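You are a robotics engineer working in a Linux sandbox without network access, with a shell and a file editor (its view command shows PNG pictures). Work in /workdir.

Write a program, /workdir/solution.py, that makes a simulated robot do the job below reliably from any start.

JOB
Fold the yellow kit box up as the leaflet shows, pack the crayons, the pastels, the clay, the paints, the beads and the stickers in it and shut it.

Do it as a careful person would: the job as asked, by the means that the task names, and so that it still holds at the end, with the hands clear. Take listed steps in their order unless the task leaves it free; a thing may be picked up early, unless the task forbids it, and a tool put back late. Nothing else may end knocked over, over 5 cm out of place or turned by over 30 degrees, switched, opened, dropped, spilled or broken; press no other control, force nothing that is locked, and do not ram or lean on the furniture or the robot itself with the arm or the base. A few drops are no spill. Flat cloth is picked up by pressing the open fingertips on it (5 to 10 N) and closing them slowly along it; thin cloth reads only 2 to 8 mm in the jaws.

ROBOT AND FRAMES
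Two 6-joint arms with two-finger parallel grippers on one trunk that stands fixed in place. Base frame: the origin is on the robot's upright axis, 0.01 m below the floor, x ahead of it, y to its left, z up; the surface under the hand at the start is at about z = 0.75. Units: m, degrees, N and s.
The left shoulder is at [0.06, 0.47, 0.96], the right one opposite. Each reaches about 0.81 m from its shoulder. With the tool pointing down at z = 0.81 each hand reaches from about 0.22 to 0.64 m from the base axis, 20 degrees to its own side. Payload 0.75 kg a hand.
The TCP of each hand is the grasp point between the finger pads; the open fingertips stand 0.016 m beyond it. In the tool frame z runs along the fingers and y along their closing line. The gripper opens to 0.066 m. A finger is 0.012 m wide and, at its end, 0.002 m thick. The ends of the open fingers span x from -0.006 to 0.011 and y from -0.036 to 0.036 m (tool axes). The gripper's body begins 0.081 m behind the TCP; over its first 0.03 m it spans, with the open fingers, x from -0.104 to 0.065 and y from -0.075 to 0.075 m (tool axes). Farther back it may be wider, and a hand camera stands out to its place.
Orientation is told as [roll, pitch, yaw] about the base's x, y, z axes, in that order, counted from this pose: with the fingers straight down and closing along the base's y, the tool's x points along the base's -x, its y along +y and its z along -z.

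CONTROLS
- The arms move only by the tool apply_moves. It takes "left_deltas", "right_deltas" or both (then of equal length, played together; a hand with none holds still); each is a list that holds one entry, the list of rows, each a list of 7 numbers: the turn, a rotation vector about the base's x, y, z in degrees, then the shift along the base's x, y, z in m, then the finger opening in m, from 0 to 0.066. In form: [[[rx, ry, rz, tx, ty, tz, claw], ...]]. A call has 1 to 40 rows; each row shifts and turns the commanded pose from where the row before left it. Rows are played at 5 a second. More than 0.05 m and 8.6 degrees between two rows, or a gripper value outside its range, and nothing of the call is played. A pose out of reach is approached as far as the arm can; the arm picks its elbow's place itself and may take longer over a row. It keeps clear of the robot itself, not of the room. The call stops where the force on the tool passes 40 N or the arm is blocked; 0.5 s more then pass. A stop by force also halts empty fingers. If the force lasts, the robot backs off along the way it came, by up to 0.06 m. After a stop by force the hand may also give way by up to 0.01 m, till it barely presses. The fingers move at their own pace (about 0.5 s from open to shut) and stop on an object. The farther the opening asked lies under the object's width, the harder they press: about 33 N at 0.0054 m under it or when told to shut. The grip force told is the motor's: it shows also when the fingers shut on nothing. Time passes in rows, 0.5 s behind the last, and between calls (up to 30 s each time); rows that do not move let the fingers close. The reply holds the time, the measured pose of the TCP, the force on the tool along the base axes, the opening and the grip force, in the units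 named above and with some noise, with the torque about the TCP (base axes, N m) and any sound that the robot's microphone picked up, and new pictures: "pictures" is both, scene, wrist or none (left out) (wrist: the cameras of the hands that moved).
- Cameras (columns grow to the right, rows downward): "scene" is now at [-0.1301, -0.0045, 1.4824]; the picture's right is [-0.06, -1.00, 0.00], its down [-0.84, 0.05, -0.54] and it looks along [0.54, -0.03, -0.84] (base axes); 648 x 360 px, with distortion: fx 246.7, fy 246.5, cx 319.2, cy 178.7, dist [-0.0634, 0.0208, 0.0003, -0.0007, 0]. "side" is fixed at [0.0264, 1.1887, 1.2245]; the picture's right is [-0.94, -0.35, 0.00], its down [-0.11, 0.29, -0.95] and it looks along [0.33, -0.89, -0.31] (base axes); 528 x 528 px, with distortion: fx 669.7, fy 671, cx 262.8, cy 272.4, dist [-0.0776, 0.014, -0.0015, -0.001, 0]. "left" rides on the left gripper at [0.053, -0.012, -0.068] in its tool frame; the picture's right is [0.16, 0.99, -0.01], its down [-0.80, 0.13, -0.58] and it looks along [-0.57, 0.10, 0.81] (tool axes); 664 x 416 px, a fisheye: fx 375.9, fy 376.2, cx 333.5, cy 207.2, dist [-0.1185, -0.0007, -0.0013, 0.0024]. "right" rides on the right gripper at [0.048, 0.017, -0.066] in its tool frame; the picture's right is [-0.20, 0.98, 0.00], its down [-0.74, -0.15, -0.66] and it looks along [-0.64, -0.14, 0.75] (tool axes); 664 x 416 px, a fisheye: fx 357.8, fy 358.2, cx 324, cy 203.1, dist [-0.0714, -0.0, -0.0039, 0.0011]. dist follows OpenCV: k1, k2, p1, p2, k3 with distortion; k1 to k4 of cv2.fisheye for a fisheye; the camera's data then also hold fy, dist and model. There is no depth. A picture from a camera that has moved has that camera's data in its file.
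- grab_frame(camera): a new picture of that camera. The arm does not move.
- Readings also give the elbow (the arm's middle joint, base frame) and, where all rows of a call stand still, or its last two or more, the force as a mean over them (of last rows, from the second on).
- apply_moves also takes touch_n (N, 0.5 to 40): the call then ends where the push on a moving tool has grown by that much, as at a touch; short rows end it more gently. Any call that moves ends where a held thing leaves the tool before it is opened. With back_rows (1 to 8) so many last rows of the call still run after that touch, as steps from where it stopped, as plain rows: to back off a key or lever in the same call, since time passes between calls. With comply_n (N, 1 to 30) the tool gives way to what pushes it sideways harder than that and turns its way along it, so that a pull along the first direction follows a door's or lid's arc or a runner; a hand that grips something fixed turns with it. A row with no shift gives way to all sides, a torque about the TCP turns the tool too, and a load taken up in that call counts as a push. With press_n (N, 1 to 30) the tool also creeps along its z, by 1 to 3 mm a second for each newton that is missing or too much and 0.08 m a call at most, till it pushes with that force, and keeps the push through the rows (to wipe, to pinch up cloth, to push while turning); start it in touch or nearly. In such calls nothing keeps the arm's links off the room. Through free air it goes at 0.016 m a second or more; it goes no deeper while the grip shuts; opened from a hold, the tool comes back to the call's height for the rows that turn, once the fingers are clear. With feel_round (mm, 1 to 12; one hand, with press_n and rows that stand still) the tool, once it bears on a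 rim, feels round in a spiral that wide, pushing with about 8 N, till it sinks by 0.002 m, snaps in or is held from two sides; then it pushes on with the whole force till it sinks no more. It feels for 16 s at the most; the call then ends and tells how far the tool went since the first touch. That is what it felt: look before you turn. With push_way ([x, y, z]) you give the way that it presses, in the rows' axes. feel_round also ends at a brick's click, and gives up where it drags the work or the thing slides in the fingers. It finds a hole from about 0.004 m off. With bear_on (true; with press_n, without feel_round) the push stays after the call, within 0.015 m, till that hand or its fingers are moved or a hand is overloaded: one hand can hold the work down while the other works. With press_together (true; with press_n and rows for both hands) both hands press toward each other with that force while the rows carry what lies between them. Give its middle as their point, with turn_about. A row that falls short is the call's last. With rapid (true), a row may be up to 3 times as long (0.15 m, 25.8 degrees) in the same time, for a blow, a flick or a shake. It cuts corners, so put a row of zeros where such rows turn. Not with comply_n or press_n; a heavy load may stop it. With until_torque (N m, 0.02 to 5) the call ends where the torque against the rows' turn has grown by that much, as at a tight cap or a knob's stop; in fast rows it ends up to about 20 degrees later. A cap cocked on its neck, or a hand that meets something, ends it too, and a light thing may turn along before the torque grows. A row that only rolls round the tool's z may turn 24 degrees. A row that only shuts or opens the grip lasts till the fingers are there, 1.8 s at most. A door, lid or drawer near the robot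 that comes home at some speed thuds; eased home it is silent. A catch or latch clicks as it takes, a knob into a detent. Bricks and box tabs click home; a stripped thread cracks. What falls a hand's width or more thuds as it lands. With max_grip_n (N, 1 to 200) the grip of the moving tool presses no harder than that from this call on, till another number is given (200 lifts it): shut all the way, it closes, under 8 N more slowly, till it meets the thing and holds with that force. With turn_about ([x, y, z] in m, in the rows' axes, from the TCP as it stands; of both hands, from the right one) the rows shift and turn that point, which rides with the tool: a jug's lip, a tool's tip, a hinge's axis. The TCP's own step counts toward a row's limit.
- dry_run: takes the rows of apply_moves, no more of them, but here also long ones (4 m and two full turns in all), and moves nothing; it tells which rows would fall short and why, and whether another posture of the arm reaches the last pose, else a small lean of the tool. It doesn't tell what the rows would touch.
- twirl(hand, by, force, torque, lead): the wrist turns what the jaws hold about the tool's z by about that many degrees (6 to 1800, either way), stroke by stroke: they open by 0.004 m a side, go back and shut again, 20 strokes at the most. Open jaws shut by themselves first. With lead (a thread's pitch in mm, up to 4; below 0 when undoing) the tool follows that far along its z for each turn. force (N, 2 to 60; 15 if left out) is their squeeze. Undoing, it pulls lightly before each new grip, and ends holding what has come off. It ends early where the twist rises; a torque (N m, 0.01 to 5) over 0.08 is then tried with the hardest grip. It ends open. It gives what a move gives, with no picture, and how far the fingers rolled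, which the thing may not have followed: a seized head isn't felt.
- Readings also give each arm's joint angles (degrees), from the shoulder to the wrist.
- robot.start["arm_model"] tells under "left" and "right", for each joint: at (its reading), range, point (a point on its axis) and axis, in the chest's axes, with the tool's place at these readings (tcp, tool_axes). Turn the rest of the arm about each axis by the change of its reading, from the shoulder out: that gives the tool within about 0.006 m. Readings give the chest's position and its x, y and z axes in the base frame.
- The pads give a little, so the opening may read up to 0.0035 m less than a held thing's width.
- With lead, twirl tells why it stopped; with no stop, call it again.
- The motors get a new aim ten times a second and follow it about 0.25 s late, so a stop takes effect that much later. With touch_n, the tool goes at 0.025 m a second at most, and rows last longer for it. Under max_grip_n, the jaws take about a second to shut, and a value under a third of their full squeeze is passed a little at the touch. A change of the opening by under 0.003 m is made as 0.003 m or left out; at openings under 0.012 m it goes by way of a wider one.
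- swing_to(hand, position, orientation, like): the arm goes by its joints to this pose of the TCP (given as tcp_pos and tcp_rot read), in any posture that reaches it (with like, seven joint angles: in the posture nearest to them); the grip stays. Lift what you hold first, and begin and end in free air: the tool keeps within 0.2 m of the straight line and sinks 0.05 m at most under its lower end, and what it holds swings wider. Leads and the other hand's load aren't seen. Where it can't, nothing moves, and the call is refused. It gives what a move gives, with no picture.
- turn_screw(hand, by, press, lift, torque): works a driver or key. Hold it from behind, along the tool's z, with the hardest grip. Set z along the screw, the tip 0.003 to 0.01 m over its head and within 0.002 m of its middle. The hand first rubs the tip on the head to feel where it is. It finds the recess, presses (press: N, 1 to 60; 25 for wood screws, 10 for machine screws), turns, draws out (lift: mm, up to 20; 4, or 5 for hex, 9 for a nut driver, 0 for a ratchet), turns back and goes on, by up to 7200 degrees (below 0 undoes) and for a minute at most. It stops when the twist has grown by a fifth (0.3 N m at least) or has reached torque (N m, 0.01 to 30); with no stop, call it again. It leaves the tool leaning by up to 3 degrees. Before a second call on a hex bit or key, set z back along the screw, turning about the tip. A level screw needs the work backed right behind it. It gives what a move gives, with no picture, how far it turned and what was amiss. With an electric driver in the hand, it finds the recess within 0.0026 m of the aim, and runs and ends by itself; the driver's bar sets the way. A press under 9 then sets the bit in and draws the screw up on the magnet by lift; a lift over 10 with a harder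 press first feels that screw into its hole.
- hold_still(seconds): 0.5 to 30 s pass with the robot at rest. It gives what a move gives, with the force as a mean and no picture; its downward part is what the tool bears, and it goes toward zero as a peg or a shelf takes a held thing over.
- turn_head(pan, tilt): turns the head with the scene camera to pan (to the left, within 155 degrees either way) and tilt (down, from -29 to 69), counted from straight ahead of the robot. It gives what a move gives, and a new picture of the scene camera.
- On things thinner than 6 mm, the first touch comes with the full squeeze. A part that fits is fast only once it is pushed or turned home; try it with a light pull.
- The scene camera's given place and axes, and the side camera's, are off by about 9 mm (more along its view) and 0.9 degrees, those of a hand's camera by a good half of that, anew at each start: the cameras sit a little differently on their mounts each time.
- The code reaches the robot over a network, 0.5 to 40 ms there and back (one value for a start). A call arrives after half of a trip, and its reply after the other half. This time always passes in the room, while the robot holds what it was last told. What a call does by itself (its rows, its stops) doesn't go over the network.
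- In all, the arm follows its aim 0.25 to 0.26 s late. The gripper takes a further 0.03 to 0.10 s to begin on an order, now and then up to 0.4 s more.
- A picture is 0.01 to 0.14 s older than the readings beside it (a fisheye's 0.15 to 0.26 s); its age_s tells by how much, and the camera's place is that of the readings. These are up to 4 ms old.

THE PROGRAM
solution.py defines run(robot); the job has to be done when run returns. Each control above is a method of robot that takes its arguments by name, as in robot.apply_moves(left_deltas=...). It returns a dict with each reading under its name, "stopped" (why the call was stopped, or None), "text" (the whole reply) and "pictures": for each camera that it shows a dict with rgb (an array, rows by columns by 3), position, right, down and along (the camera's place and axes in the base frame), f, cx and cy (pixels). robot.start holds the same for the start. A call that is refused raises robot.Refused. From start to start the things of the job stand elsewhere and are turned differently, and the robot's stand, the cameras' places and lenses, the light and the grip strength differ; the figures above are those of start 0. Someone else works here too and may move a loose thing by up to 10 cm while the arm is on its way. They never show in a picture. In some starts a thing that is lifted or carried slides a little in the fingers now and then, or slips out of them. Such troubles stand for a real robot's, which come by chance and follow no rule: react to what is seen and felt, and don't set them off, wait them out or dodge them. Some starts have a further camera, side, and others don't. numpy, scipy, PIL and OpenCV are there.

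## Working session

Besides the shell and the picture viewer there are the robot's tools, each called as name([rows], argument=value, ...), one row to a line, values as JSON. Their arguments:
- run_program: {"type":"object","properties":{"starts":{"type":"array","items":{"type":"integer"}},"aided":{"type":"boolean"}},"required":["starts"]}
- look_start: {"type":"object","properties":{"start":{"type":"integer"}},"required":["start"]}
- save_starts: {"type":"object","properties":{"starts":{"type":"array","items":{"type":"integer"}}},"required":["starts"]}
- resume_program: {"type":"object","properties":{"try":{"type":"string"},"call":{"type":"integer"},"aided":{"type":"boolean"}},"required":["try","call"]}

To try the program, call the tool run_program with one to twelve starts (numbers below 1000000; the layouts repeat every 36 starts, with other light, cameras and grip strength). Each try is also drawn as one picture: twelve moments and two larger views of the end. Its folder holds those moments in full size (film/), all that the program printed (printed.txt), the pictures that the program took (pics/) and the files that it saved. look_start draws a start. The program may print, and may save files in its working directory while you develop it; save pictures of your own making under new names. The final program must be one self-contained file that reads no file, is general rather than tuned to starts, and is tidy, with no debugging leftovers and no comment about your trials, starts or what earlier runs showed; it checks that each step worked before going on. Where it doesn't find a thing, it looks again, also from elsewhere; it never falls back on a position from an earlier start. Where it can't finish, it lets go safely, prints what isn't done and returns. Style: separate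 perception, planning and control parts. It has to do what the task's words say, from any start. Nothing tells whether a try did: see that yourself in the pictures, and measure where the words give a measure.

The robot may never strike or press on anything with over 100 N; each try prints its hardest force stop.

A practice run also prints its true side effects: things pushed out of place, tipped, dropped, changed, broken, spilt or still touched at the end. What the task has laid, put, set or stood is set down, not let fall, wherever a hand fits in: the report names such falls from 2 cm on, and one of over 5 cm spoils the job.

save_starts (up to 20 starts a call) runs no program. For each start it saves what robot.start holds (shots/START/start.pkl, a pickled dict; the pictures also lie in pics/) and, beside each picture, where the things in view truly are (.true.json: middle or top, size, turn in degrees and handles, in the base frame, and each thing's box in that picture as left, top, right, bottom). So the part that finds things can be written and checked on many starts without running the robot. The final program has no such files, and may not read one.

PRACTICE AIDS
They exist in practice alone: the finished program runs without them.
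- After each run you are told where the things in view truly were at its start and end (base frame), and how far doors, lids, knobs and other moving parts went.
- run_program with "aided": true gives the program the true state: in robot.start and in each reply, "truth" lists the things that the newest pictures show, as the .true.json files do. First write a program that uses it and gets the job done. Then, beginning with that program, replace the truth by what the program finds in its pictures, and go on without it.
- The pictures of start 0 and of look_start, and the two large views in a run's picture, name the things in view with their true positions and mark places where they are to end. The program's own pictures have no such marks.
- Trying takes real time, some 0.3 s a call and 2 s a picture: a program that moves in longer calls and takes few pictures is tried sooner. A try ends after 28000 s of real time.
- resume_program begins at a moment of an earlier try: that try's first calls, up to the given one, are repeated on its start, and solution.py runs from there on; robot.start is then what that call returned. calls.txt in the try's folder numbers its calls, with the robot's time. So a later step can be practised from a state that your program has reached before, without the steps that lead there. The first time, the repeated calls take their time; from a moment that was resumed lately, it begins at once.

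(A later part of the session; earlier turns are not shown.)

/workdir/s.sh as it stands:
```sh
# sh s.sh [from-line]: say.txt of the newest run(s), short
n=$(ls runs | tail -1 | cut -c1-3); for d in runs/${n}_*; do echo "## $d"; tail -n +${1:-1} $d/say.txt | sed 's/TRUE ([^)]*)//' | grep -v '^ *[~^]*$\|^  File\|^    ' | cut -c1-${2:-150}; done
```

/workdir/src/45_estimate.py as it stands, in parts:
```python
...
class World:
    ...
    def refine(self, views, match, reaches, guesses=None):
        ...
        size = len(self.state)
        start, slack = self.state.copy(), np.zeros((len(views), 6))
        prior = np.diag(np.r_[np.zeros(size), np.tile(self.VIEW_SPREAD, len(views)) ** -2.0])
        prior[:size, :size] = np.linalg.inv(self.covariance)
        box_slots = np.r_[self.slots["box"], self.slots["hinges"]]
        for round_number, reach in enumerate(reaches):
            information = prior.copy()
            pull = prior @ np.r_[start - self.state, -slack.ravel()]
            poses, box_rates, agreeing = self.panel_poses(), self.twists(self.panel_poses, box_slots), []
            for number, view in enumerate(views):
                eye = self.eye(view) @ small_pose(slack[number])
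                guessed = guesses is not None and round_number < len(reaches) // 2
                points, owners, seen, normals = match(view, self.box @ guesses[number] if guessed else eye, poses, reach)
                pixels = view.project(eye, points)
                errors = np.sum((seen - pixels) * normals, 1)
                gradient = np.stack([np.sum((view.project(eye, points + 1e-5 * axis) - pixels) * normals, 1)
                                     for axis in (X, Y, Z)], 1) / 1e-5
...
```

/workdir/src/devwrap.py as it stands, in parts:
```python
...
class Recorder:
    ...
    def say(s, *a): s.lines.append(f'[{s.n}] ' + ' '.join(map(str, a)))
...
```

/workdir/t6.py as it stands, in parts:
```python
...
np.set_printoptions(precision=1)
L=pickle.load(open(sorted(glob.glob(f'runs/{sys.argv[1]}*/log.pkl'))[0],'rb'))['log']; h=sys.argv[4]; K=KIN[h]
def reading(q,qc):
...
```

run_program(starts=[0,3,4,5,11,21], aided=true)

```text
start 0: the program ran to its end; ended at 1359 s after 668 calls; force stops 2, the hardest at 50 N; side effects: none; picture: runs/061_start0/film.png
truly, at the start (base frame, m): yellow kit box middle [0.501, 0.004, 0.751], turned 168.0 degrees; crayons middle [0.517, 0.389, 0.759], turned -29.0 degrees; yellow kit box inside top [0.501, 0.002, 0.753], turned 168.0 degrees; pastels middle [0.38, -0.4, 0.759], turned -83.0 degrees; clay middle [0.572, -0.48, 0.761], turned 84.0 degrees; paints middle [0.473, -0.439, 0.758], turned 89.0 degrees; beads middle [0.35, 0.239, 0.761], turned 116.0 degrees; stickers middle [0.608, 0.299, 0.758], turned -93.0 degrees; yellow kit box right front ear middle [0.407, 0.144, 0.751], turned to -0.0 degrees (shut 90.0, open 0.0); yellow kit box right side middle [0.382, 0.029, 0.751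], turned to 0.0 degrees (shut 90.0, open 0.0); yellow kit box right lid wing middle [0.344, -0.199, 0.751], turned to 0.0 degrees (shut 90.0, open 0.0); yellow kit box right back ear middle [0.358, -0.085, 0.751], turned to 0.0 degrees (shut 90.0, open 0.0); yellow kit box lid middle [0.453, -0.22, 0.751], turned to 0.0 degrees (shut 90.0, open 0.0); yellow kit box back wall middle [0.477, -0.111, 0.751], turned to -0.0 degrees (shut 90.0, open 0.0); yellow kit box front wall middle [0.526, 0.118, 0.751], turned to -0.0 degrees (shut 90.0, open 0.0); yellow kit box wall top middle [0.532, 0.145, 0.751], turned to -0.0 degrees (shut 90.0, open 0.0)
truly, at the end (base frame, m): yellow kit box middle [0.392, 0.032, 0.751], turned -172.0 degrees; crayons middle [0.435, 0.067, 0.762], turned -79.0 degrees; yellow kit box inside top [0.392, 0.03, 0.753], turned -172.0 degrees; pastels middle [0.348, -0.019, 0.762], turned -82.0 degrees; clay middle [0.381, 0.072, 0.764], turned 101.0 degrees; paints middle [0.332, 0.062, 0.761], turned -81.0 degrees; beads middle [0.454, -0.012, 0.764], turned -82.0 degrees; stickers middle [0.401, -0.018, 0.761], turned -82.0 degrees; yellow kit box wall top middle [0.379, 0.119, 0.802], turned to 79.9 degrees (shut 90.0, open 0.0); yellow kit box inner wall middle [0.38, 0.116, 0.778], turned to 99.2 degrees (shut 90.0, open 0.0); yellow kit box front wall middle [0.379, 0.123, 0.777], turned to 89.5 degrees (shut 90.0, open 0.0); yellow kit box lid flap middle [0.381, 0.111, 0.777], turned to 86.3 degrees (shut 90.0, open 0.0); yellow kit box left front ear middle [0.446, 0.129, 0.777], turned to 89.6 degrees (shut 90.0, open 0.0); yellow kit box lid middle [0.393, 0.025, 0.8], turned to 93.5 degrees (shut 90.0, open 0.0); yellow kit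 box right front ear middle [0.313, 0.109, 0.777], turned to 89.6 degrees (shut 90.0, open 0.0); yellow kit box left lid wing middle [0.48, 0.04, 0.78], turned to 101.0 degrees (shut 90.0, open 0.0)
truly, parts that move: yellow kit box right front ear turns from 90 (shut) to 0 (open) degrees: -0 at the start, -27.9 to 137.4 on the way, 89.6 at the end; yellow kit box right side turns from 90 (shut) to 0 (open) degrees: 0 at the start, 0 to 146.6 on the way, 88.8 at the end; yellow kit box right lid wing turns from 90 (shut) to 0 (open) degrees: 0 at the start, 0 to 167.3 on the way, 98.3 at the end; yellow kit box right back ear turns from 90 (shut) to 0 (open) degrees: 0 at the start, -27.9 to 146.6 on the way, 89.7 at the end; yellow kit box lid turns from 90 (shut) to 0 (open) degrees: 0 at the start, -1.8 to 93.5 on the way, 93.5 at the end; yellow kit box back wall turns from 90 (shut) to 0 (open) degrees: -0 at the start, -0.8 to 90.5 on the way, 87.6 at the end; yellow kit box front wall turns from 90 (shut) to 0 (open) degrees: -0 at the start, -0 to 92.9 on the way, 89.5 at the end; yellow kit box wall top turns from 90 (shut) to 0 (open) degrees: -0 at the start, -0 to 98 on the way, 79.9 at the end

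start 3: the program ran to its end; ended at 1153 s after 541 calls; force stops 0; side effects: none; picture: runs/061_start3/film.png
truly, at the start (base frame, m): yellow kit box middle [0.436, -0.042, 0.743], turned -158.0 degrees; crayons middle [0.553, -0.574, 0.751], turned -6.0 degrees; yellow kit box inside top [0.437, -0.044, 0.744], turned -158.0 degrees; pastels middle [0.519, 0.263, 0.75], turned 11.0 degrees; clay middle [0.581, -0.473, 0.751], turned 167.0 degrees; paints middle [0.617, 0.191, 0.75], turned -61.0 degrees; beads middle [0.331, -0.421, 0.751], turned 158.0 degrees; stickers middle [0.401, 0.407, 0.749], turned -26.0 degrees; yellow kit box front wall middle [0.394, 0.066, 0.743], turned to -0.0 degrees (shut 90.0, open 0.0); yellow kit box wall top middle [0.383, 0.093, 0.743], turned to -0.0 degrees (shut 90.0, open 0.0); yellow kit box inner wall middle [0.373, 0.119, 0.743], turned to 0.0 degrees (shut 90.0, open 0.0); yellow kit box right front ear middle [0.28, 0.022, 0.743], turned to -0.0 degrees (shut 90.0, open 0.0); yellow kit box right back ear middle [0.366, -0.195, 0.743], turned to 0.0 degrees (shut 90.0, open 0.0); yellow kit box right side middle [0.323, -0.087, 0.743], turned to 0.0 degrees (shut 90.0, open 0.0); yellow kit box right lid wing middle [0.418, -0.299, 0.743], turned to 0.0 degrees (shut 90.0, open 0.0); yellow kit box back wall middle [0.479, -0.151, 0.743], turned to -0.0 degrees (shut 90.0, open 0.0)
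truly, at the end (base frame, m): yellow kit box middle [0.358, -0.011, 0.743], turned -166.0 degrees; crayons middle [0.393, 0.026, 0.754], turned 105.0 degrees; yellow kit box inside top [0.358, -0.013, 0.744], turned -166.0 degrees; pastels middle [0.32, -0.064, 0.753], turned -74.0 degrees; clay middle [0.342, 0.023, 0.754], turned -73.0 degrees; paints middle [0.293, 0.017, 0.753], turned 105.0 degrees; beads middle [0.419, -0.053, 0.754], turned -75.0 degrees; stickers middle [0.401, 0.407, 0.749], turned -26.0 degrees; yellow kit box lid flap middle [0.438, -0.326, 0.76], turned to 57.2 degrees (shut 90.0, open 0.0); yellow kit box left front ear middle [0.401, 0.092, 0.769], turned to 89.7 degrees (shut 90.0, open 0.0); yellow kit box left lid wing middle [0.501, -0.213, 0.762], turned to 100.1 degrees (shut 90.0, open 0.0); yellow kit box right lid wing middle [0.328, -0.257, 0.762], turned to 97.4 degrees (shut 90.0, open 0.0); yellow kit box wall top middle [0.336, 0.075, 0.794], turned to 78.8 degrees (shut 90.0, open 0.0); yellow kit box lid middle [0.414, -0.232, 0.743], turned to -0.0 degrees (shut 90.0, open 0.0); yellow kit box front wall middle [0.335, 0.078, 0.768], turned to 89.5 degrees (shut 90.0, open 0.0); yellow kit box inner wall middle [0.337, 0.071, 0.77], turned to 100.2 degrees (shut 90.0, open 0.0)
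truly, parts that move: yellow kit box front wall turns from 90 (shut) to 0 (open) degrees: -0 at the start, -0 to 90.3 on the way, 89.5 at the end; yellow kit box wall top turns from 90 (shut) to 0 (open) degrees: -0 at the start, -0 to 94 on the way, 78.8 at the end; yellow kit box inner wall turns from 90 (shut) to 0 (open) degrees: 0 at the start, 0 to 110 on the way, 100.2 at the end; yellow kit box right front ear turns from 90 (shut) to 0 (open) degrees: -0 at the start, -30.2 to 131.2 on the way, 89.6 at the end; yellow kit box right back ear turns from 90 (shut) to 0 (open) degrees: 0 at the start, -30.1 to 131.8 on the way, 76.7 at the end; yellow kit box right side turns from 90 (shut) to 0 (open) degrees: 0 at the start, 0 to 147.3 on the way, 88.6 at the end; yellow kit box right lid wing turns from 90 (shut) to 0 (open) degrees: 0 at the start, 0 to 165.1 on the way, 97.4 at the end; yellow kit box back wall turns from 90 (shut) to 0 (open) degrees: -0 at the start, -0.1 to 0.8 on the way, 0 at the end

start 4: the program ran to its end; ended at 924 s after 428 calls; force stops 1, the hardest at 41 N; side effects: none; picture: runs/061_start4/film.png
truly, at the start (base frame, m): yellow kit box middle [0.296, -0.051, 0.735], turned -151.0 degrees; crayons middle [0.324, 0.395, 0.742], turned 34.0 degrees; yellow kit box inside top [0.297, -0.052, 0.736], turned -151.0 degrees; pastels middle [0.637, -0.304, 0.743], turned -82.0 degrees; clay middle [0.279, 0.207, 0.743], turned -84.0 degrees; paints middle [0.25, -0.437, 0.742], turned 141.0 degrees; beads middle [0.424, 0.338, 0.744], turned -88.0 degrees; stickers middle [0.317, -0.549, 0.742], turned -4.0 degrees; yellow kit box left front ear middle [0.345, 0.111, 0.735], turned to -0.0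 degrees (shut 90.0, open 0.0); yellow kit box left side middle [0.402, 0.008, 0.735], turned to 0.0 degrees (shut 90.0, open 0.0); yellow kit box front wall middle [0.239, 0.051, 0.735], turned to -0.0 degrees (shut 90.0, open 0.0); yellow kit box wall top middle [0.225, 0.076, 0.735], turned to -0.0 degrees (shut 90.0, open 0.0); yellow kit box inner wall middle [0.212, 0.101, 0.735], turned to 0.0 degrees (shut 90.0, open 0.0); yellow kit box back wall middle [0.353, -0.153, 0.735], turned to -0.0 degrees (shut 90.0, open 0.0); yellow kit box lid middle [0.407, -0.25, 0.735], turned to 0.0 degrees (shut 90.0, open 0.0); yellow kit box left back ear middle [0.458, -0.093, 0.735], turned to 0.0 degrees (shut 90.0, open 0.0)
truly, at the end (base frame, m): yellow kit box middle [0.355, 0.069, 0.735], turned -153.0 degrees; crayons middle [0.324, 0.395, 0.742], turned 34.0 degrees; yellow kit box inside top [0.356, 0.067, 0.736], turned -153.0 degrees; pastels middle [0.637, -0.304, 0.743], turned -82.0 degrees; clay middle [0.279, 0.207, 0.743], turned -84.0 degrees; paints middle [0.25, -0.437, 0.742], turned 141.0 degrees; beads middle [0.424, 0.338, 0.744], turned -88.0 degrees; stickers middle [0.317, -0.549, 0.742], turned -4.0 degrees; yellow kit box left front ear middle [0.376, 0.178, 0.76], turned to 89.6 degrees (shut 90.0, open 0.0); yellow kit box wall top middle [0.315, 0.148, 0.786], turned to 79.0 degrees (shut 90.0, open 0.0); yellow kit box front wall middle [0.314, 0.151, 0.76], turned to 89.5 degrees (shut 90.0, open 0.0); yellow kit box inner wall middle [0.317, 0.145, 0.762], turned to 100.1 degrees (shut 90.0, open 0.0); yellow kit box right front ear middle [0.255, 0.118, 0.76], turned to 89.6 degrees (shut 90.0, open 0.0); yellow kit box left side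 middle [0.442, 0.112, 0.76], turned to 89.0 degrees (shut 90.0, open 0.0); yellow kit box lid flap middle [0.501, -0.223, 0.752], turned to 55.1 degrees (shut 90.0, open 0.0); yellow kit box right side middle [0.268, 0.025, 0.76], turned to 88.7 degrees (shut 90.0, open 0.0)
truly, parts that move: yellow kit box left front ear turns from 90 (shut) to 0 (open) degrees: -0 at the start, -27.7 to 136 on the way, 89.6 at the end; yellow kit box left side turns from 90 (shut) to 0 (open) degrees: 0 at the start, 0 to 146.2 on the way, 89 at the end; yellow kit box front wall turns from 90 (shut) to 0 (open) degrees: -0 at the start, -0 to 90.5 on the way, 89.5 at the end; yellow kit box wall top turns from 90 (shut) to 0 (open) degrees: -0 at the start, -0 to 97.7 on the way, 79 at the end; yellow kit box inner wall turns from 90 (shut) to 0 (open) degrees: 0 at the start, 0 to 109.2 on the way, 100.1 at the end; yellow kit box back wall turns from 90 (shut) to 0 (open) degrees: -0 at the start, -0.8 to 0.3 on the way, -0 at the end; yellow kit box lid turns from 90 (shut) to 0 (open) degrees: 0 at the start, 0 to 0.2 on the way, 0 at the end; yellow kit box left back ear turns from 90 (shut) to 0 (open) degrees: 0 at the start, -27.7 to 140.8 on the way, 82.4 at the end

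start 5: the program ran to its end; ended at 337 s after 144 calls; force stops 0; side effects: none; picture: runs/061_start5/film.png
truly, at the start (base frame, m): yellow kit box middle [0.435, 0.031, 0.738], turned -161.0 degrees; crayons middle [0.486, -0.4, 0.747], turned 165.0 degrees; yellow kit box inside top [0.436, 0.029, 0.74], turned -161.0 degrees; pastels middle [0.714, 0.314, 0.747], turned 152.0 degrees; clay middle [0.488, 0.359, 0.748], turned -101.0 degrees; paints middle [0.321, 0.414, 0.746], turned -144.0 degrees; beads middle [0.636, -0.395, 0.747], turned -24.0 degrees; stickers middle [0.411, -0.358, 0.745], turned 71.0 degrees; yellow kit box front wall middle [0.397, 0.141, 0.738], turned to -0.0 degrees (shut 90.0, open 0.0); yellow kit box wall top middle [0.388, 0.168, 0.738], turned to -0.0 degrees (shut 90.0, open 0.0); yellow kit box inner wall middle [0.379, 0.194, 0.738], turned to 0.0 degrees (shut 90.0, open 0.0); yellow kit box right front ear middle [0.282, 0.102, 0.738], turned to -0.0 degrees (shut 90.0, open 0.0); yellow kit box left front ear middle [0.512, 0.181, 0.738], turned to -0.0 degrees (shut 90.0, open 0.0); yellow kit box right back ear middle [0.358, -0.119, 0.738], turned to 0.0 degrees (shut 90.0, open 0.0); yellow kit box right side middle [0.32, -0.009, 0.738], turned to 0.0 degrees (shut 90.0, open 0.0); yellow kit box left side middle [0.551, 0.07, 0.738], turned to 0.0 degrees (shut 90.0, open 0.0)
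truly, at the end (base frame, m): yellow kit box middle [0.439, 0.029, 0.738], turned -158.0 degrees; crayons middle [0.486, -0.4, 0.747], turned 165.0 degrees; yellow kit box inside top [0.44, 0.027, 0.74], turned -158.0 degrees; pastels middle [0.714, 0.314, 0.747], turned 152.0 degrees; clay middle [0.488, 0.359, 0.748], turned -101.0 degrees; paints middle [0.321, 0.414, 0.746], turned -144.0 degrees; beads middle [0.636, -0.395, 0.747], turned -24.0 degrees; stickers middle [0.411, -0.358, 0.745], turned 71.0 degrees; yellow kit box lid middle [0.524, -0.183, 0.738], turned to 0.0 degrees (shut 90.0, open 0.0); yellow kit box front wall middle [0.396, 0.138, 0.738], turned to 0.0 degrees (shut 90.0, open 0.0); yellow kit box wall top middle [0.386, 0.164, 0.738], turned to -0.0 degrees (shut 90.0, open 0.0); yellow kit box inner wall middle [0.375, 0.19, 0.738], turned to -0.0 degrees (shut 90.0, open 0.0); yellow kit box lid flap middle [0.563, -0.282, 0.738], turned to 0.0 degrees (shut 90.0, open 0.0); yellow kit box right lid wing middle [0.421, -0.227, 0.738], turned to 0.0 degrees (shut 90.0, open 0.0); yellow kit box left front ear middle [0.509, 0.183, 0.738], turned to 0.0 degrees (shut 90.0, open 0.0); yellow kit box left lid wing middle [0.629, -0.145, 0.738], turned to 0.0 degrees (shut 90.0, open 0.0)
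truly, parts that move: yellow kit box front wall turns from 90 (shut) to 0 (open) degrees: -0 at the start, -0 to -0 on the way, 0 at the end; yellow kit box wall top turns from 90 (shut) to 0 (open) degrees: -0 at the start, -0 to -0 on the way, -0 at the end; yellow kit box inner wall turns from 90 (shut) to 0 (open) degrees: 0 at the start, 0 to 0 on the way, -0 at the end; yellow kit box right front ear turns from 90 (shut) to 0 (open) degrees: -0 at the start, -0 to -0 on the way, -0 at the end; yellow kit box left front ear turns from 90 (shut) to 0 (open) degrees: -0 at the start, -0 to -0 on the way, 0 at the end; yellow kit box right back ear turns from 90 (shut) to 0 (open) degrees: 0 at the start, 0 to 0 on the way, -0 at the end; yellow kit box right side turns from 90 (shut) to 0 (open) degrees: 0 at the start, 0 to 16.8 on the way, 3.3 at the end; yellow kit box left side turns from 90 (shut) to 0 (open) degrees: 0 at the start, 0 to 0.1 on the way, 0.1 at the end

start 11: the program ran to its end; ended at 893 s after 425 calls; force stops 1, the hardest at 50 N; side effects: none; picture: runs/061_start11/film.png
truly, at the start (base frame, m): yellow kit box middle [0.462, 0.087, 0.74], turned 138.0 degrees; crayons middle [0.295, 0.301, 0.748], turned 38.0 degrees; yellow kit box inside top [0.461, 0.085, 0.742], turned 138.0 degrees; pastels middle [0.447, -0.481, 0.748], turned -43.0 degrees; clay middle [0.304, 0.409, 0.749], turned 113.0 degrees; paints middle [0.386, 0.33, 0.747], turned 92.0 degrees; beads middle [0.459, -0.277, 0.749], turned 24.0 degrees; stickers middle [0.319, -0.374, 0.746], turned -167.0 degrees; yellow kit box lid middle [0.309, -0.083, 0.74], turned to 0.0 degrees (shut 90.0, open 0.0); yellow kit box left lid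 wing middle [0.39, -0.16, 0.74], turned to 0.0 degrees (shut 90.0, open 0.0); yellow kit box lid flap middle [0.238, -0.162, 0.74], turned to 0.0 degrees (shut 90.0, open 0.0); yellow kit box right side middle [0.372, 0.168, 0.74], turned to 0.0 degrees (shut 90.0, open 0.0); yellow kit box right back ear middle [0.294, 0.082, 0.74], turned to 0.0 degrees (shut 90.0, open 0.0); yellow kit box back wall middle [0.384, 0.0, 0.74], turned to -0.0 degrees (shut 90.0, open 0.0); yellow kit box left back ear middle [0.474, -0.081, 0.74], turned to 0.0 degrees (shut 90.0, open 0.0); yellow kit box right lid wing middle [0.224, -0.011, 0.74], turned to 0.0 degrees (shut 90.0, open 0.0)
truly, at the end (base frame, m): yellow kit box middle [0.474, 0.085, 0.74], turned 159.0 degrees; crayons middle [0.295, 0.301, 0.748], turned 38.0 degrees; yellow kit box inside top [0.474, 0.083, 0.742], turned 159.0 degrees; pastels middle [0.447, -0.481, 0.748], turned -43.0 degrees; clay middle [0.304, 0.409, 0.749], turned 113.0 degrees; paints middle [0.386, 0.33, 0.747], turned 92.0 degrees; beads middle [0.459, -0.277, 0.749], turned 24.0 degrees; stickers middle [0.319, -0.374, 0.746], turned -167.0 degrees; yellow kit box wall top middle [0.506, 0.167, 0.791], turned to 80.4 degrees (shut 90.0, open 0.0); yellow kit box inner wall middle [0.505, 0.164, 0.767], turned to 98.7 degrees (shut 90.0, open 0.0); yellow kit box front wall middle [0.508, 0.17, 0.765], turned to 89.5 degrees (shut 90.0, open 0.0); yellow kit box right front ear middle [0.444, 0.192, 0.765], turned to 89.6 degrees (shut 90.0, open 0.0); yellow kit box left front ear middle [0.57, 0.142, 0.766], turned to 89.6 degrees (shut 90.0, open 0.0); yellow kit box lid middle [0.391, -0.128, 0.74], turned to 0.0 degrees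 (shut 90.0, open 0.0); yellow kit box right side middle [0.384, 0.12, 0.765], turned to 89.8 degrees (shut 90.0, open 0.0); yellow kit box lid flap middle [0.355, -0.22, 0.757], turned to 53.4 degrees (shut 90.0, open 0.0)
truly, parts that move: yellow kit box lid turns from 90 (shut) to 0 (open) degrees: 0 at the start, 0 to 0 on the way, 0 at the end; yellow kit box left lid wing turns from 90 (shut) to 0 (open) degrees: 0 at the start, 0 to 3.8 on the way, 0.7 at the end; yellow kit box lid flap turns from 90 (shut) to 0 (open) degrees: 0 at the start, 0 to 93.9 on the way, 53.4 at the end; yellow kit box right side turns from 90 (shut) to 0 (open) degrees: 0 at the start, 0 to 152.2 on the way, 89.8 at the end; yellow kit box right back ear turns from 90 (shut) to 0 (open) degrees: 0 at the start, -49.9 to 116.8 on the way, 65.9 at the end; yellow kit box back wall turns from 90 (shut) to 0 (open) degrees: -0 at the start, -0.1 to -0 on the way, -0 at the end; yellow kit box left back ear turns from 90 (shut) to 0 (open) degrees: 0 at the start, -18.7 to 133.3 on the way, 78 at the end; yellow kit box right lid wing turns from 90 (shut) to 0 (open) degrees: 0 at the start, 0 to 0.2 on the way, 0.2 at the end

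start 21: the program ran to its end; ended at 421 s after 199 calls; force stops 0; side effects: none; picture: runs/061_start21/film.png
truly, at the start (base frame, m): yellow kit box middle [0.438, 0.023, 0.746], turned 147.0 degrees; crayons middle [0.661, 0.37, 0.753], turned -95.0 degrees; yellow kit box inside top [0.437, 0.022, 0.748], turned 147.0 degrees; pastels middle [0.543, 0.338, 0.755], turned 110.0 degrees; clay middle [0.432, 0.442, 0.756], turned 105.0 degrees; paints middle [0.347, -0.339, 0.754], turned -168.0 degrees; beads middle [0.415, -0.434, 0.756], turned 115.0 degrees; stickers middle [0.539, -0.346, 0.753], turned -148.0 degrees; yellow kit box lid middle [0.314, -0.169, 0.746], turned to 0.0 degrees (shut 90.0, open 0.0); yellow kit box back wall middle [0.374, -0.075, 0.746], turned to -0.0 degrees (shut 90.0, open 0.0); yellow kit box right side middle [0.336, 0.089, 0.746], turned to 0.0 degrees (shut 90.0, open 0.0); yellow kit box right front ear middle [0.4, 0.188, 0.746], turned to -0.0 degrees (shut 90.0, open 0.0); yellow kit box right lid wing middle [0.218, -0.111, 0.746], turned to 0.0 degrees (shut 90.0, open 0.0); yellow kit box left lid wing middle [0.406, -0.232, 0.746], turned to 0.0 degrees (shut 90.0, open 0.0); yellow kit box lid flap middle [0.256, -0.258, 0.746], turned to 0.0 degrees (shut 90.0, open 0.0); yellow kit box right back ear middle [0.273, -0.008, 0.746], turned to 0.0 degrees (shut 90.0, open 0.0)
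truly, at the end (base frame, m): yellow kit box middle [0.42, 0.059, 0.746], turned 165.0 degrees; crayons middle [0.661, 0.37, 0.753], turned -95.0 degrees; yellow kit box inside top [0.42, 0.058, 0.748], turned 165.0 degrees; pastels middle [0.543, 0.338, 0.755], turned 110.0 degrees; clay middle [0.432, 0.442, 0.756], turned 105.0 degrees; paints middle [0.347, -0.339, 0.754], turned -168.0 degrees; beads middle [0.415, -0.434, 0.756], turned 115.0 degrees; stickers middle [0.539, -0.346, 0.753], turned -148.0 degrees; yellow kit box left front ear middle [0.515, 0.131, 0.776], turned to 79.7 degrees (shut 90.0, open 0.0); yellow kit box right front ear middle [0.376, 0.169, 0.774], turned to 77.2 degrees (shut 90.0, open 0.0); yellow kit box front wall middle [0.45, 0.172, 0.746], turned to 0.0 degrees (shut 90.0, open 0.0); yellow kit box wall top middle [0.458, 0.199, 0.746], turned to 0.0 degrees (shut 90.0, open 0.0); yellow kit box inner wall middle [0.465, 0.226, 0.746], turned to -0.0 degrees (shut 90.0, open 0.0); yellow kit box left side middle [0.518, 0.033, 0.771], turned to 79.5 degrees (shut 90.0, open 0.0); yellow kit box right side middle [0.324, 0.085, 0.771], turned to 83.6 degrees (shut 90.0, open 0.0); yellow kit box lid middle [0.361, -0.161, 0.746], turned to 0.0 degrees (shut 90.0, open 0.0)
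truly, parts that move: yellow kit box lid turns from 90 (shut) to 0 (open) degrees: 0 at the start, 0 to 0.1 on the way, 0 at the end; yellow kit box back wall turns from 90 (shut) to 0 (open) degrees: -0 at the start, -0.1 to 0.1 on the way, -0 at the end; yellow kit box right side turns from 90 (shut) to 0 (open) degrees: 0 at the start, 0 to 149.2 on the way, 83.6 at the end; yellow kit box right front ear turns from 90 (shut) to 0 (open) degrees: -0 at the start, -38.2 to 132.5 on the way, 77.2 at the end; yellow kit box right lid wing turns from 90 (shut) to 0 (open) degrees: 0 at the start, 0 to 0 on the way, -0 at the end; yellow kit box left lid wing turns from 90 (shut) to 0 (open) degrees: 0 at the start, 0 to 0.1 on the way, 0.1 at the end; yellow kit box lid flap turns from 90 (shut) to 0 (open) degrees: 0 at the start, 0 to 0 on the way, 0 at the end; yellow kit box right back ear turns from 90 (shut) to 0 (open) degrees: 0 at the start, -38.1 to 0 on the way, -17.1 at the end
```

```bash
cd /workdir; cat > q.sh <<'E'
# sh q.sh run_start [from-call [to-call]] : compact say.txt
python3 - "$@" <<'P'
import sys,glob,re
d=glob.glob(f'runs/{sys.argv[1]}')[0]; a=int(sys.argv[2]) if len(sys.argv)>2 else 0; b=int(sys.argv[3]) if len(sys.argv)>3 else 9999
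out=''
for l in open(d+'/say.txt'):
    m=re.match(r'\[(\d+)\] (.*)',l)
    if not m or not a<=int(m[1])<=b or m[2].startswith('agreeing'): continue
    t=re.sub(r' +',' ',m[2]).replace('[ ','[').replace("'",'').replace(', ',',')
    if t.startswith(('hop','wedge','rise','pressed')): out+=' |'+t.replace('wedge ','W').replace('hop ','h').replace(' z ','/').replace('rise ','R').replace(' in ','/')
    else: out+=f'\n{m[1]} '+t[:170]
print(out)
P
E
sh q.sh 061_start0 | grep -v "stand\|roll\|squeeze"; sh q.sh 061_start5
```

```text
30 == mark cal t 69.7
30 table 0.7489 True [1.8 -0. ] [-1.3 -1.6] [1.2 -5.3] [-1. -2.4] [3.3 -0.4] [2. -1.6]
30 plan flap_fold l 0.39 [right side,0.01,-30,1,20] r 0.38 [0.0,0.06,28,25,180] |h0.5/2.0 |W-0.2/0.8 |R2.4/-0.1 |h-0.6/2.5 |W-0.3/0.6 |h-0.9/1.3 |W0.5/1.3
68 seen err -0.3 0.7 0.1 rs=86/86 rfe=-12/-12 rbe=-12/nan
68 plan dragging l 0.05 [right side,-0.05,0,-1]
79 seen err 0.8 -0.2 0.0
79 plan flap_fold r 0.57 [left side,0.07,30,1,20] l 0.36 [0.0,0.02,28,-50,180] |h-2.1/0.2 |W-2.0/2.1 |R5.2/-1.6 |h-2.0/0.5 |W0.0/0.4 |h-2.0/1.7 |W2.9/2.6
113 seen err 0.7 -0.1 -0.0 ls=85/86 lfe=-12/-12 lbe=-13/-12
113 == mark s t 254.0
113 plan ear_foldi l 1.34 [right front ear,10,75,-1] r 0.11 [-0.04,0.17,15,0,0]
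128 seen err 0.7 -0.2 -0.1 rfe=89/80
128 plan dragging l 0.05 [right side,0.05,0,-1]
139 seen err -0.0 0.1 -0.0 rfe=89/80
139 plan ear_foldi l 0.42 [left front ear,20,-50,1] r 0.11 [-0.04,0.17,15,0,0]
154 seen err -0.4 0.2 -0.0 rfe=88/80 lfe=79/77
154 == mark e t 353.6
154 plan front_rai l 0.04 [0.025,0,1,30] r 0.43 [0.0,0.02,28,25,180] |h-0.9/-0.5 |W-0.8/0.6 |R8.0/-0.7 |h-2.3/-0.8 |W0.1/0.5
181 seen err -0.0 0.3 -0.1 fw=53/52 wt=14/30 iw=10/2 rfe=87/80
181 == mark f1 t 407.0
181 plan front_loc l 0.07 [0,1] r 0.35 [0.0,0.06,28,25,180]
192 ! stopped in row 5 (left hand): FORCE at 50 N (the readings are from aft
192 FAILED stopped in row 5 (left hand): the force on the tool passed its limit at 50 N (th
199 seen err -0.9 0.9 0.1 fw=54/53 wt=47/52 iw=5/2 rs=87/nan rfe=88/84 ls=86/nan lfe=85/84
199 plan front_loc l 0.07 [0,1] r 0.35 [0.0,0.06,28,25,180]
211 ! stopped in row 2 (right hand): FORCE at 40 N (the readings are from af
211 FAILED stopped in row 2 (right hand): the force on the tool passed its limit at 40 N (t
218 seen err -0.4 0.7 -0.0 fw=54/53 wt=49/49 iw=0/1 rs=85/nan rfe=88/83 ls=84/nan lfe=86/83
218 plan front_loc l 0.07 [0,1] r 0.35 [0.0,0.06,28,25,180]
231 ! stopped in row 5 (left hand): the held thing left the tool; the comman
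235 rock l at [-0.1 -89.1 8.3] miss [-0.1 -1.1 -1.2] push [-0. 0.2 0.7] F [10 -5 3] w 8
236 rock TRUE fw=90.0 iw=106.5 lbe=-12.2 lfe=89.6 rbe=-12.4 rfe=89.6 wt=73.8
238 ! heard: click,click
247 seen err -0.1 -1.1 -0.1 fw=93/90 wt=59/80 iw=92/99 rs=90/nan rfe=90/90 ls=88/nan lfe=90/90
247 == mark f2 t 525.2
247 plan ear_foldi r 0.67 [right back ear,30,25,1] l 0.60 [0.0,-0.01,28,-50,180]
263 seen err -0.4 0.2 0.1 rbe=84/nan
263 plan ear_foldi r 0.98 [left back ear,30,50,-1] l 0.66 [0.04,-0.01,15,50,0]
281 seen err 0.1 -0.0 -0.0 lbe=92/nan
281 == mark b t 603.2
281 plan flap_fold r 0.11 [lid flap,0,-10,-1,20] l 1.21 [0.04,0.2,38,25,0] |h-1.1/-1.0 |W1.6/-0.0 |R3.0/1.4 |h-2.7/-1.2 |W-0.1/0.2 |h-2.3/-1.0 |W0.3/0.2
312 seen err -0.0 0.1 0.1 lf=27/46
312 plan flap_fold r 0.08 [lid flap,-0.025,-10,-1,0] l 1.24 [0.04,0.2,38,25,0]
331 seen err 0.4 -0.3 -0.1 lf=44/54
331 plan flap_fold r 0.08 [left lid wing,0.025,10,-1,20] l 1.27 [0.04,0.2,38,25,0] |h-1.3/-1.3 |W2.2/0.3 |R2.4/2.2 |h-1.7/-1.0 |W0.2/0.5 |h-3.9/-1.1 |h-2.2/-0.6 |W3.0/0.9
368 seen err -0.4 -0.1 0.2 lf=43/54 llw=104/102
368 plan dragging l 0.05 [right side,0,0,-1]
379 seen err -0.8 -0.1 0.1 lf=44/54 lbe=92/83
379 plan flap_fold r 0.57 [right lid wing,0,30,-1,20] l 0.58 [0.0,0.17,28,-25,180] |h0.3/1.3 |W3.1/0.5 |R2.6/3.1 |h0.4/0.7 |W0.5/0.2 |h-1.5/-0.0 |W1.4/0.1
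414 seen err -0.9 -0.2 0.1 lf=44/54 rlw=99/99 lbe=92/83
414 == mark w t 866.8
414 plan dragging l 0.05 [right side,0,0,-1]
427 seen err -0.6 -0.2 0.3 lf=44/54
432 pack crayons err [1.1 -2.8 -1.2] turn 0 w 51 in box [-171.6 -329.3 10.1]
432 plan handling l 0.03 [0,0,-1]
449 pack crayons err [0.4 2.6 -0.9] turn -2 w 53 in box [-48.2 -32.3 13.1]
449 plan handling l 0.11 [0,0,-1]
472 pack crayons err [0.4 1.4 -1. ] turn -0 w 52 in box [-46.5 -27.5 13.1]
477 pack beads err [0.6 0.1 -2.3] turn 1 w 34 in box [14.2 -203.4 12.1]
477 plan handling l 0.08 [-12,0,-1]
493 pack beads False True
500 seen err -0.9 -0.1 0.2 lf=45/54
503 pack beads err [-1.2 1. -2.1] turn 2 w 34 in box [-50.6 50.5 15.1]
508 pack stickers err [0.9 -2.8 -1.1] turn 1 w 40 in box [-245.1 -230.9 9.1]
508 plan handling l 0.44 [12,0,1]
530 pack stickers err [-0.6 -0.1 -1.1] turn 1 w 40 in box [-2.1 51.4 12.1]
535 pack pastels err [1.2 -1.1 -1.1] turn 1 w 41 in box [70.2 433.3 10.1]
535 plan handling r 0.24 [0,0,1]
558 pack pastels err [-0.3 0.1 -1.6] turn 1 w 38 in box [51.3 43.5 13.1]
563 pack clay err [1.7 -1.4 -1.2] turn 1 w 37 in box [-110. 537.1 12.1]
563 plan handling r 0.30 [24,0,1]
584 pack clay err [0.2 0.9 -1.6] turn 0 w 36 in box [9.5 -38.9 15.1]
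589 pack paints err [2.2 -1.3 0.4] turn 0 w 34 in box [-17. 483.8 9.1]
589 plan handling r 0.10 [-12,0,-1]
611 pack paints err [0.3 -0.5 0.3] turn 1 w 33 in box [55. -37.7 12.1]
611 == mark p t 1237.6
616 seen err -1.0 0.1 0.2 lf=45/54
616 plan lid_lifti r 0.12 [right lid wing,0,25,-1] l 1.09 [0.03,30,1]
634 seen err -0.4 0.4 0.3 bw=14/nan
634 plan lid_swing r 0.71 [0,0,-1,45] l 1.25 [0.05,30,1]
647 seen err -0.7 0.4 0.3 bw=91/90 l=73/71
655 hold l at [2.4 -69. 68.3] miss [2.4 0.3 0.4] push [-1.9 6. -3.1] F [6 -11 5] w 29
656 hold TRUE bw=86.7 fw=89.5 iw=99.2 lbe=89.3 lf=98.5 lfe=89.6 rbe=89.3 wt=79.9
658 open l at [0.5 -82.3 77.3] miss [0.5 0.8 -0.4] push [0. -0.1 -0.4] F [5 -9 1] w 50
659 open TRUE bw=86.9 l=85.6 lbe=89.3 lf=91.1 rbe=89.4 |pressed -1.8
668 seen err -0.1 -0.3 0.1 bw=88/88 l=87/94
668 == mark l t 1358.7

31 == mark cal t 69.7
31 table 0.7410 True [-1. -2.8] [3.2 -0.9] [2.3 -1.2] [1.7 -2.6] [0.6 -3.6] [0.8 -2.9]
31 plan flap_fold r 0.10 [right side,0.01,10,1,20] l 0.16 [-0.04,-0.06,15,-50,180] |h-3.7/1.4 |h-3.0/0.5 |W1.3/1.6 |R4.0/1.4 |h-4.0/-0.3 |h-2.9/-0.5 |W0.4/1.4 |h-4.8/-0.8 |h-4.1/-1.6 |h-3.4/-2.0 |W4.0/0.7
72 seen err -1.0 0.0 -0.4 rs=54/nan rfe=-10/nan rbe=-10/-0
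72 plan flap_fold r 0.10 [right side,0.01,10,1,20] l 0.16 [-0.04,-0.06,15,-50,180]
92 seen err -1.1 0.2 -0.4 rs=54/nan rfe=-11/nan rbe=-11/-0
92 plan flap_fold r 0.10 [right side,0.01,10,1,20] l 0.16 [-0.04,-0.06,15,-50,180]
108 seen err -0.9 -0.2 -0.4 rs=55/nan rfe=-12/nan rbe=-12/-0
108 plan flap_fold r 0.10 [right side,0.01,10,1,20] l 0.16 [-0.04,-0.06,15,-50,180]
125 seen err -1.1 0.2 -0.4 rs=53/nan rfe=-12/nan rbe=-12/-0
125 plan flap_fold r 0.10 [right side,0.01,10,1,20] l 0.16 [-0.04,-0.06,15,-50,180]
144 seen err -1.0 -0.1 -0.4 rs=54/nan rfe=-12/nan rbe=-12/-0
144 Traceback run:2263 experiment:2322 fold_box:2180 work_off:2124 Failure(the left side does not stay folded)
```

```bash
cd /workdir && sh q.sh 061_start3 | grep -v "stand\|roll\|squeeze\|rock l\|mark" | cut -c1-190; sh q.sh 061_start21 | cut -c1-230
```

```text
30 table 0.7446 True [-0.4 -4.3] [2.8 -2. ] [-0.8 -2.5] [5.5 -1.9] [-3.7 -1.2] [3.8 0.5]
30 plan flap_fold r 0.12 [right side,-0.01,10,-1,20] l 0.36 [-0.04,-0.06,28,-25,180] |h-1.1/-0.2 |W-0.0/1.3 |R2.9/-0.0 |h-1.3/-0.0 |W0.1/0.6 |h-1.8/-0.3 |W1.4/1.4
64 seen err -0.1 0.3 -0.3 rs=86/86 rfe=-13/-13 rbe=-16/-13
64 plan flap_fold l 0.54 [left side,-0.07,-30,1,20] r 0.41 [0.0,-0.02,28,50,180] |h-0.9/-0.2 |W0.1/0.4 |R3.5/0.1 |h-0.9/-0.7 |W0.4/0.8 |h-1.0/0.0 |W2.6/1.3
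96 seen err 0.2 -0.1 -0.3 ls=85/86 lfe=-11/-12 lbe=-12/-12
96 plan ear_foldi l 0.26 [left front ear,20,-25,1] r 0.11 [0.0,0.17,15,0,0]
112 seen err -0.2 0.4 -0.3 lfe=78/78
112 plan ear_foldi l 0.16 [right front ear,10,0,-1] r 0.11 [0.0,0.17,15,0,0]
128 seen err 0.2 0.5 -0.3 rfe=79/77
128 plan front_rai l 0.06 [-0.025,0,1,30] r 0.17 [0.0,0.02,15,25,180] |h-0.6/-0.4 |W0.3/0.9 |R11.9/0.4 |h-1.3/-1.0 |W0.2/0.3
155 seen err 0.2 0.8 -0.3 fw=42/38 wt=23/45 iw=21/3
155 plan front_loc l 0.56 [-10,1] r 0.16 [0.0,0.06,15,25,180]
169 rock TRUE tilt 1 bw=0.8 fw=90.0 iw=108.4 lfe=89.6 rbe=-13.3 rfe=89.6 rs=89.3 wt=71.8
172 ! heard: click,click
180 seen err 0.1 0.7 -0.4 fw=88/90 wt=72/79 iw=104/100 rs=89/89 rfe=89/90 ls=88/89 lfe=89/90
180 plan ear_foldi r 0.93 [right back ear,30,25,-1] l 0.66 [0.0,-0.01,15,-25,180]
196 seen err -0.2 -0.2 -0.5 rbe=92/77
196 plan dragging r 0.06 [right side,0,0,1]
207 seen err -0.5 -0.2 -0.3
207 plan ear_foldi r 0.97 [left back ear,30,75,-1] l 0.71 [0.0,-0.01,28,-25,180]
226 seen err -0.9 -0.9 -0.3 lbe=83/81
226 plan dragging l 0.05 [right side,0,0,-1]
237 seen err -1.7 -0.5 -0.6 rbe=92/77
237 plan flap_fold r 0.05 [lid flap,0,0,-1,20] l 0.25 [0.04,0.17,15,-25,180] |h-0.5/-1.0 |W1.0/0.2 |R3.5/1.4 |h-1.2/-0.9 |W-0.2/0.3 |h-1.4/-1.0 |W0.6/0.4
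275 seen err -1.8 -0.3 -0.6 lf=33/50 rbe=92/77
275 plan flap_fold r 0.04 [lid flap,-0.05,0,-1,20] l 0.38 [0.0,0.17,28,25,0]
291 seen err -2.1 -0.4 -0.6 lf=53/57 rbe=92/77
291 plan flap_fold r 0.47 [left lid wing,0.025,30,1,0] l 0.37 [0.04,0.2,28,0,0] |h-0.2/-0.5 |W3.1/2.3 |R5.7/3.4 |h-0.2/0.2 |W0.5/2.8 |h-1.1/0.4 |W3.7/4.5
323 seen err -1.0 -0.8 -0.2 rbe=92/77 llw=103/100
323 plan dragging l 0.05 [left side,-0.05,0,1]
334 seen err -1.4 -0.9 0.1 lf=50/57 rbe=91/77
334 plan flap_fold r 0.17 [right lid wing,0.025,10,-1,20] l 0.36 [0.0,0.17,28,-25,180] |h-2.0/0.1 |W0.9/1.0 |R3.3/1.1 |h-3.3/0.2 |h-3.0/-1.1 |W0.4/0.6 |h-2.6/0.4 |W2.5/1.2
371 seen err -1.1 -0.7 0.2 lf=51/57 rbe=91/77 rlw=97/98
371 plan dragging l 0.10 [right side,0,0,-1]
383 seen err 0.8 -1.7 0.0 lf=49/57 rbe=91/77
388 pack crayons err [-2.7 -1.2 3. ] turn 0 w 54 in box [-41. 596.1 6.5]
388 plan handling r 0.38 [-24,0,1]
406 pack crayons err [-0.8 3. 3.1] turn -0 w 55 in box [-45.6 -25.8 9.4]
411 pack clay err [-3.2 -0.6 3.7] turn -0 w 35 in box [-94.1 505.7 6.5]
411 plan handling r 0.08 [12,0,-1]
428 pack clay err [-0. 2.8 3.6] turn 1 w 34 in box [10.7 -35.7 9.5]
433 pack beads err [-3. 0.1 3.9] turn -1 w 36 in box [134. 391. 6.5]
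433 plan handling r 0.84 [0,0,-1]
451 pack beads err [-0.9 2. 4.2] turn -0 w 36 in box [-51.6 56.5 9.5]
456 pack pastels err [3.4 -2. 3.2] turn 1 w 39 in box [-224.1 -221.4 5.4]
456 plan handling l 0.09 [-12,0,1]
474 pack pastels err [-0.5 1.7 2.9] turn -0 w 38 in box [51.3 42.5 8.5]
479 pack paints err [1.9 -2.6 2.8] turn 0 w 29 in box [-300.3 -126.5 5.4]
479 plan handling l 1.15 [-12,0,-1]
501 pack paints err [-0. -0.8 2.2] turn 1 w 27 in box [57.7 -42. 8.5]
506 pack stickers False True
511 pack stickers False True
516 pack stickers False True
521 pack stickers False True
526 pack stickers False True
531 pack stickers False True
536 pack stickers False True
541 pack stickers False True
541 Traceback run:2263 experiment:2322 pack_box:2190 pack:2176 Failure(the stickers cannot be brought into the box)

30 == mark cal t 68.3
30 table 0.7429 True [-2.2 0.1] [-1. -0.4] [-0.6 -0.8] [4.7 -3.3] [5.3 -3. ] [5.1 -0.9]
30 plan flap_fold r 0.20 [left side,0.07,20,-1,20] l 0.34 [0.04,0.02,28,-50,180] |h-2.4/-0.3 |W-0.9/0.6 |R3.7/-1.0 |h-2.1/0.3 |W-0.2/0.5 |h-0.0/0.3 |W2.2/1.1
66 seen err -0.4 -0.4 0.2 ls=87/87 lfe=-17/-17 lbe=-18/-17
66 plan flap_fold l 0.21 [right side,-0.04,-20,1,20] r 0.37 [0.0,0.02,28,25,180] |h-0.0/-0.7 |W-0.1/0.6 |R3.9/0.2 |h-0.3/-1.1 |W0.1/-0.2 |h-1.2/-0.4 |W1.1/0.8
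102 seen err 0.1 -0.7 0.1 rs=88/87 rfe=-11/-17 rbe=-12/nan
102 == mark s t 218.3
102 plan ear_foldi l 0.09 [right front ear,0,-75,1] r 0.13 [-0.04,0.17,15,0,0]
118 seen err -0.1 -0.7 0.2 rfe=83/77
118 plan dragging l 0.06 [right side,0.05,0,-1]
131 seen err 1.0 -0.0 0.1
131 plan ear_foldi l 0.41 [left front ear,10,-50,1] r 0.12 [-0.04,0.17,15,0,0]
150 seen err 0.5 0.3 0.1 lfe=52/76
150 plan ear_foldi l 0.12 [left front ear,10,0,1] r 0.12 [-0.04,0.17,15,0,0]
167 seen err 0.7 0.1 0.1 lfe=42/77
167 plan ear_foldi l 0.14 [left front ear,10,0,1] r 0.12 [-0.04,0.17,15,0,0]
184 seen err 0.7 0.3 0.1 rfe=83/77 lfe=29/79
184 plan ear_foldi l 0.21 [left front ear,20,-50,1] r 0.12 [-0.04,0.17,15,0,0]
199 seen err 0.9 -0.0 0.1 rfe=84/77 lfe=28/80
199 Traceback run:2263 experiment:2322 fold_box:2180 work_off:2124 Failure(the left front ear does not stay folded)
```

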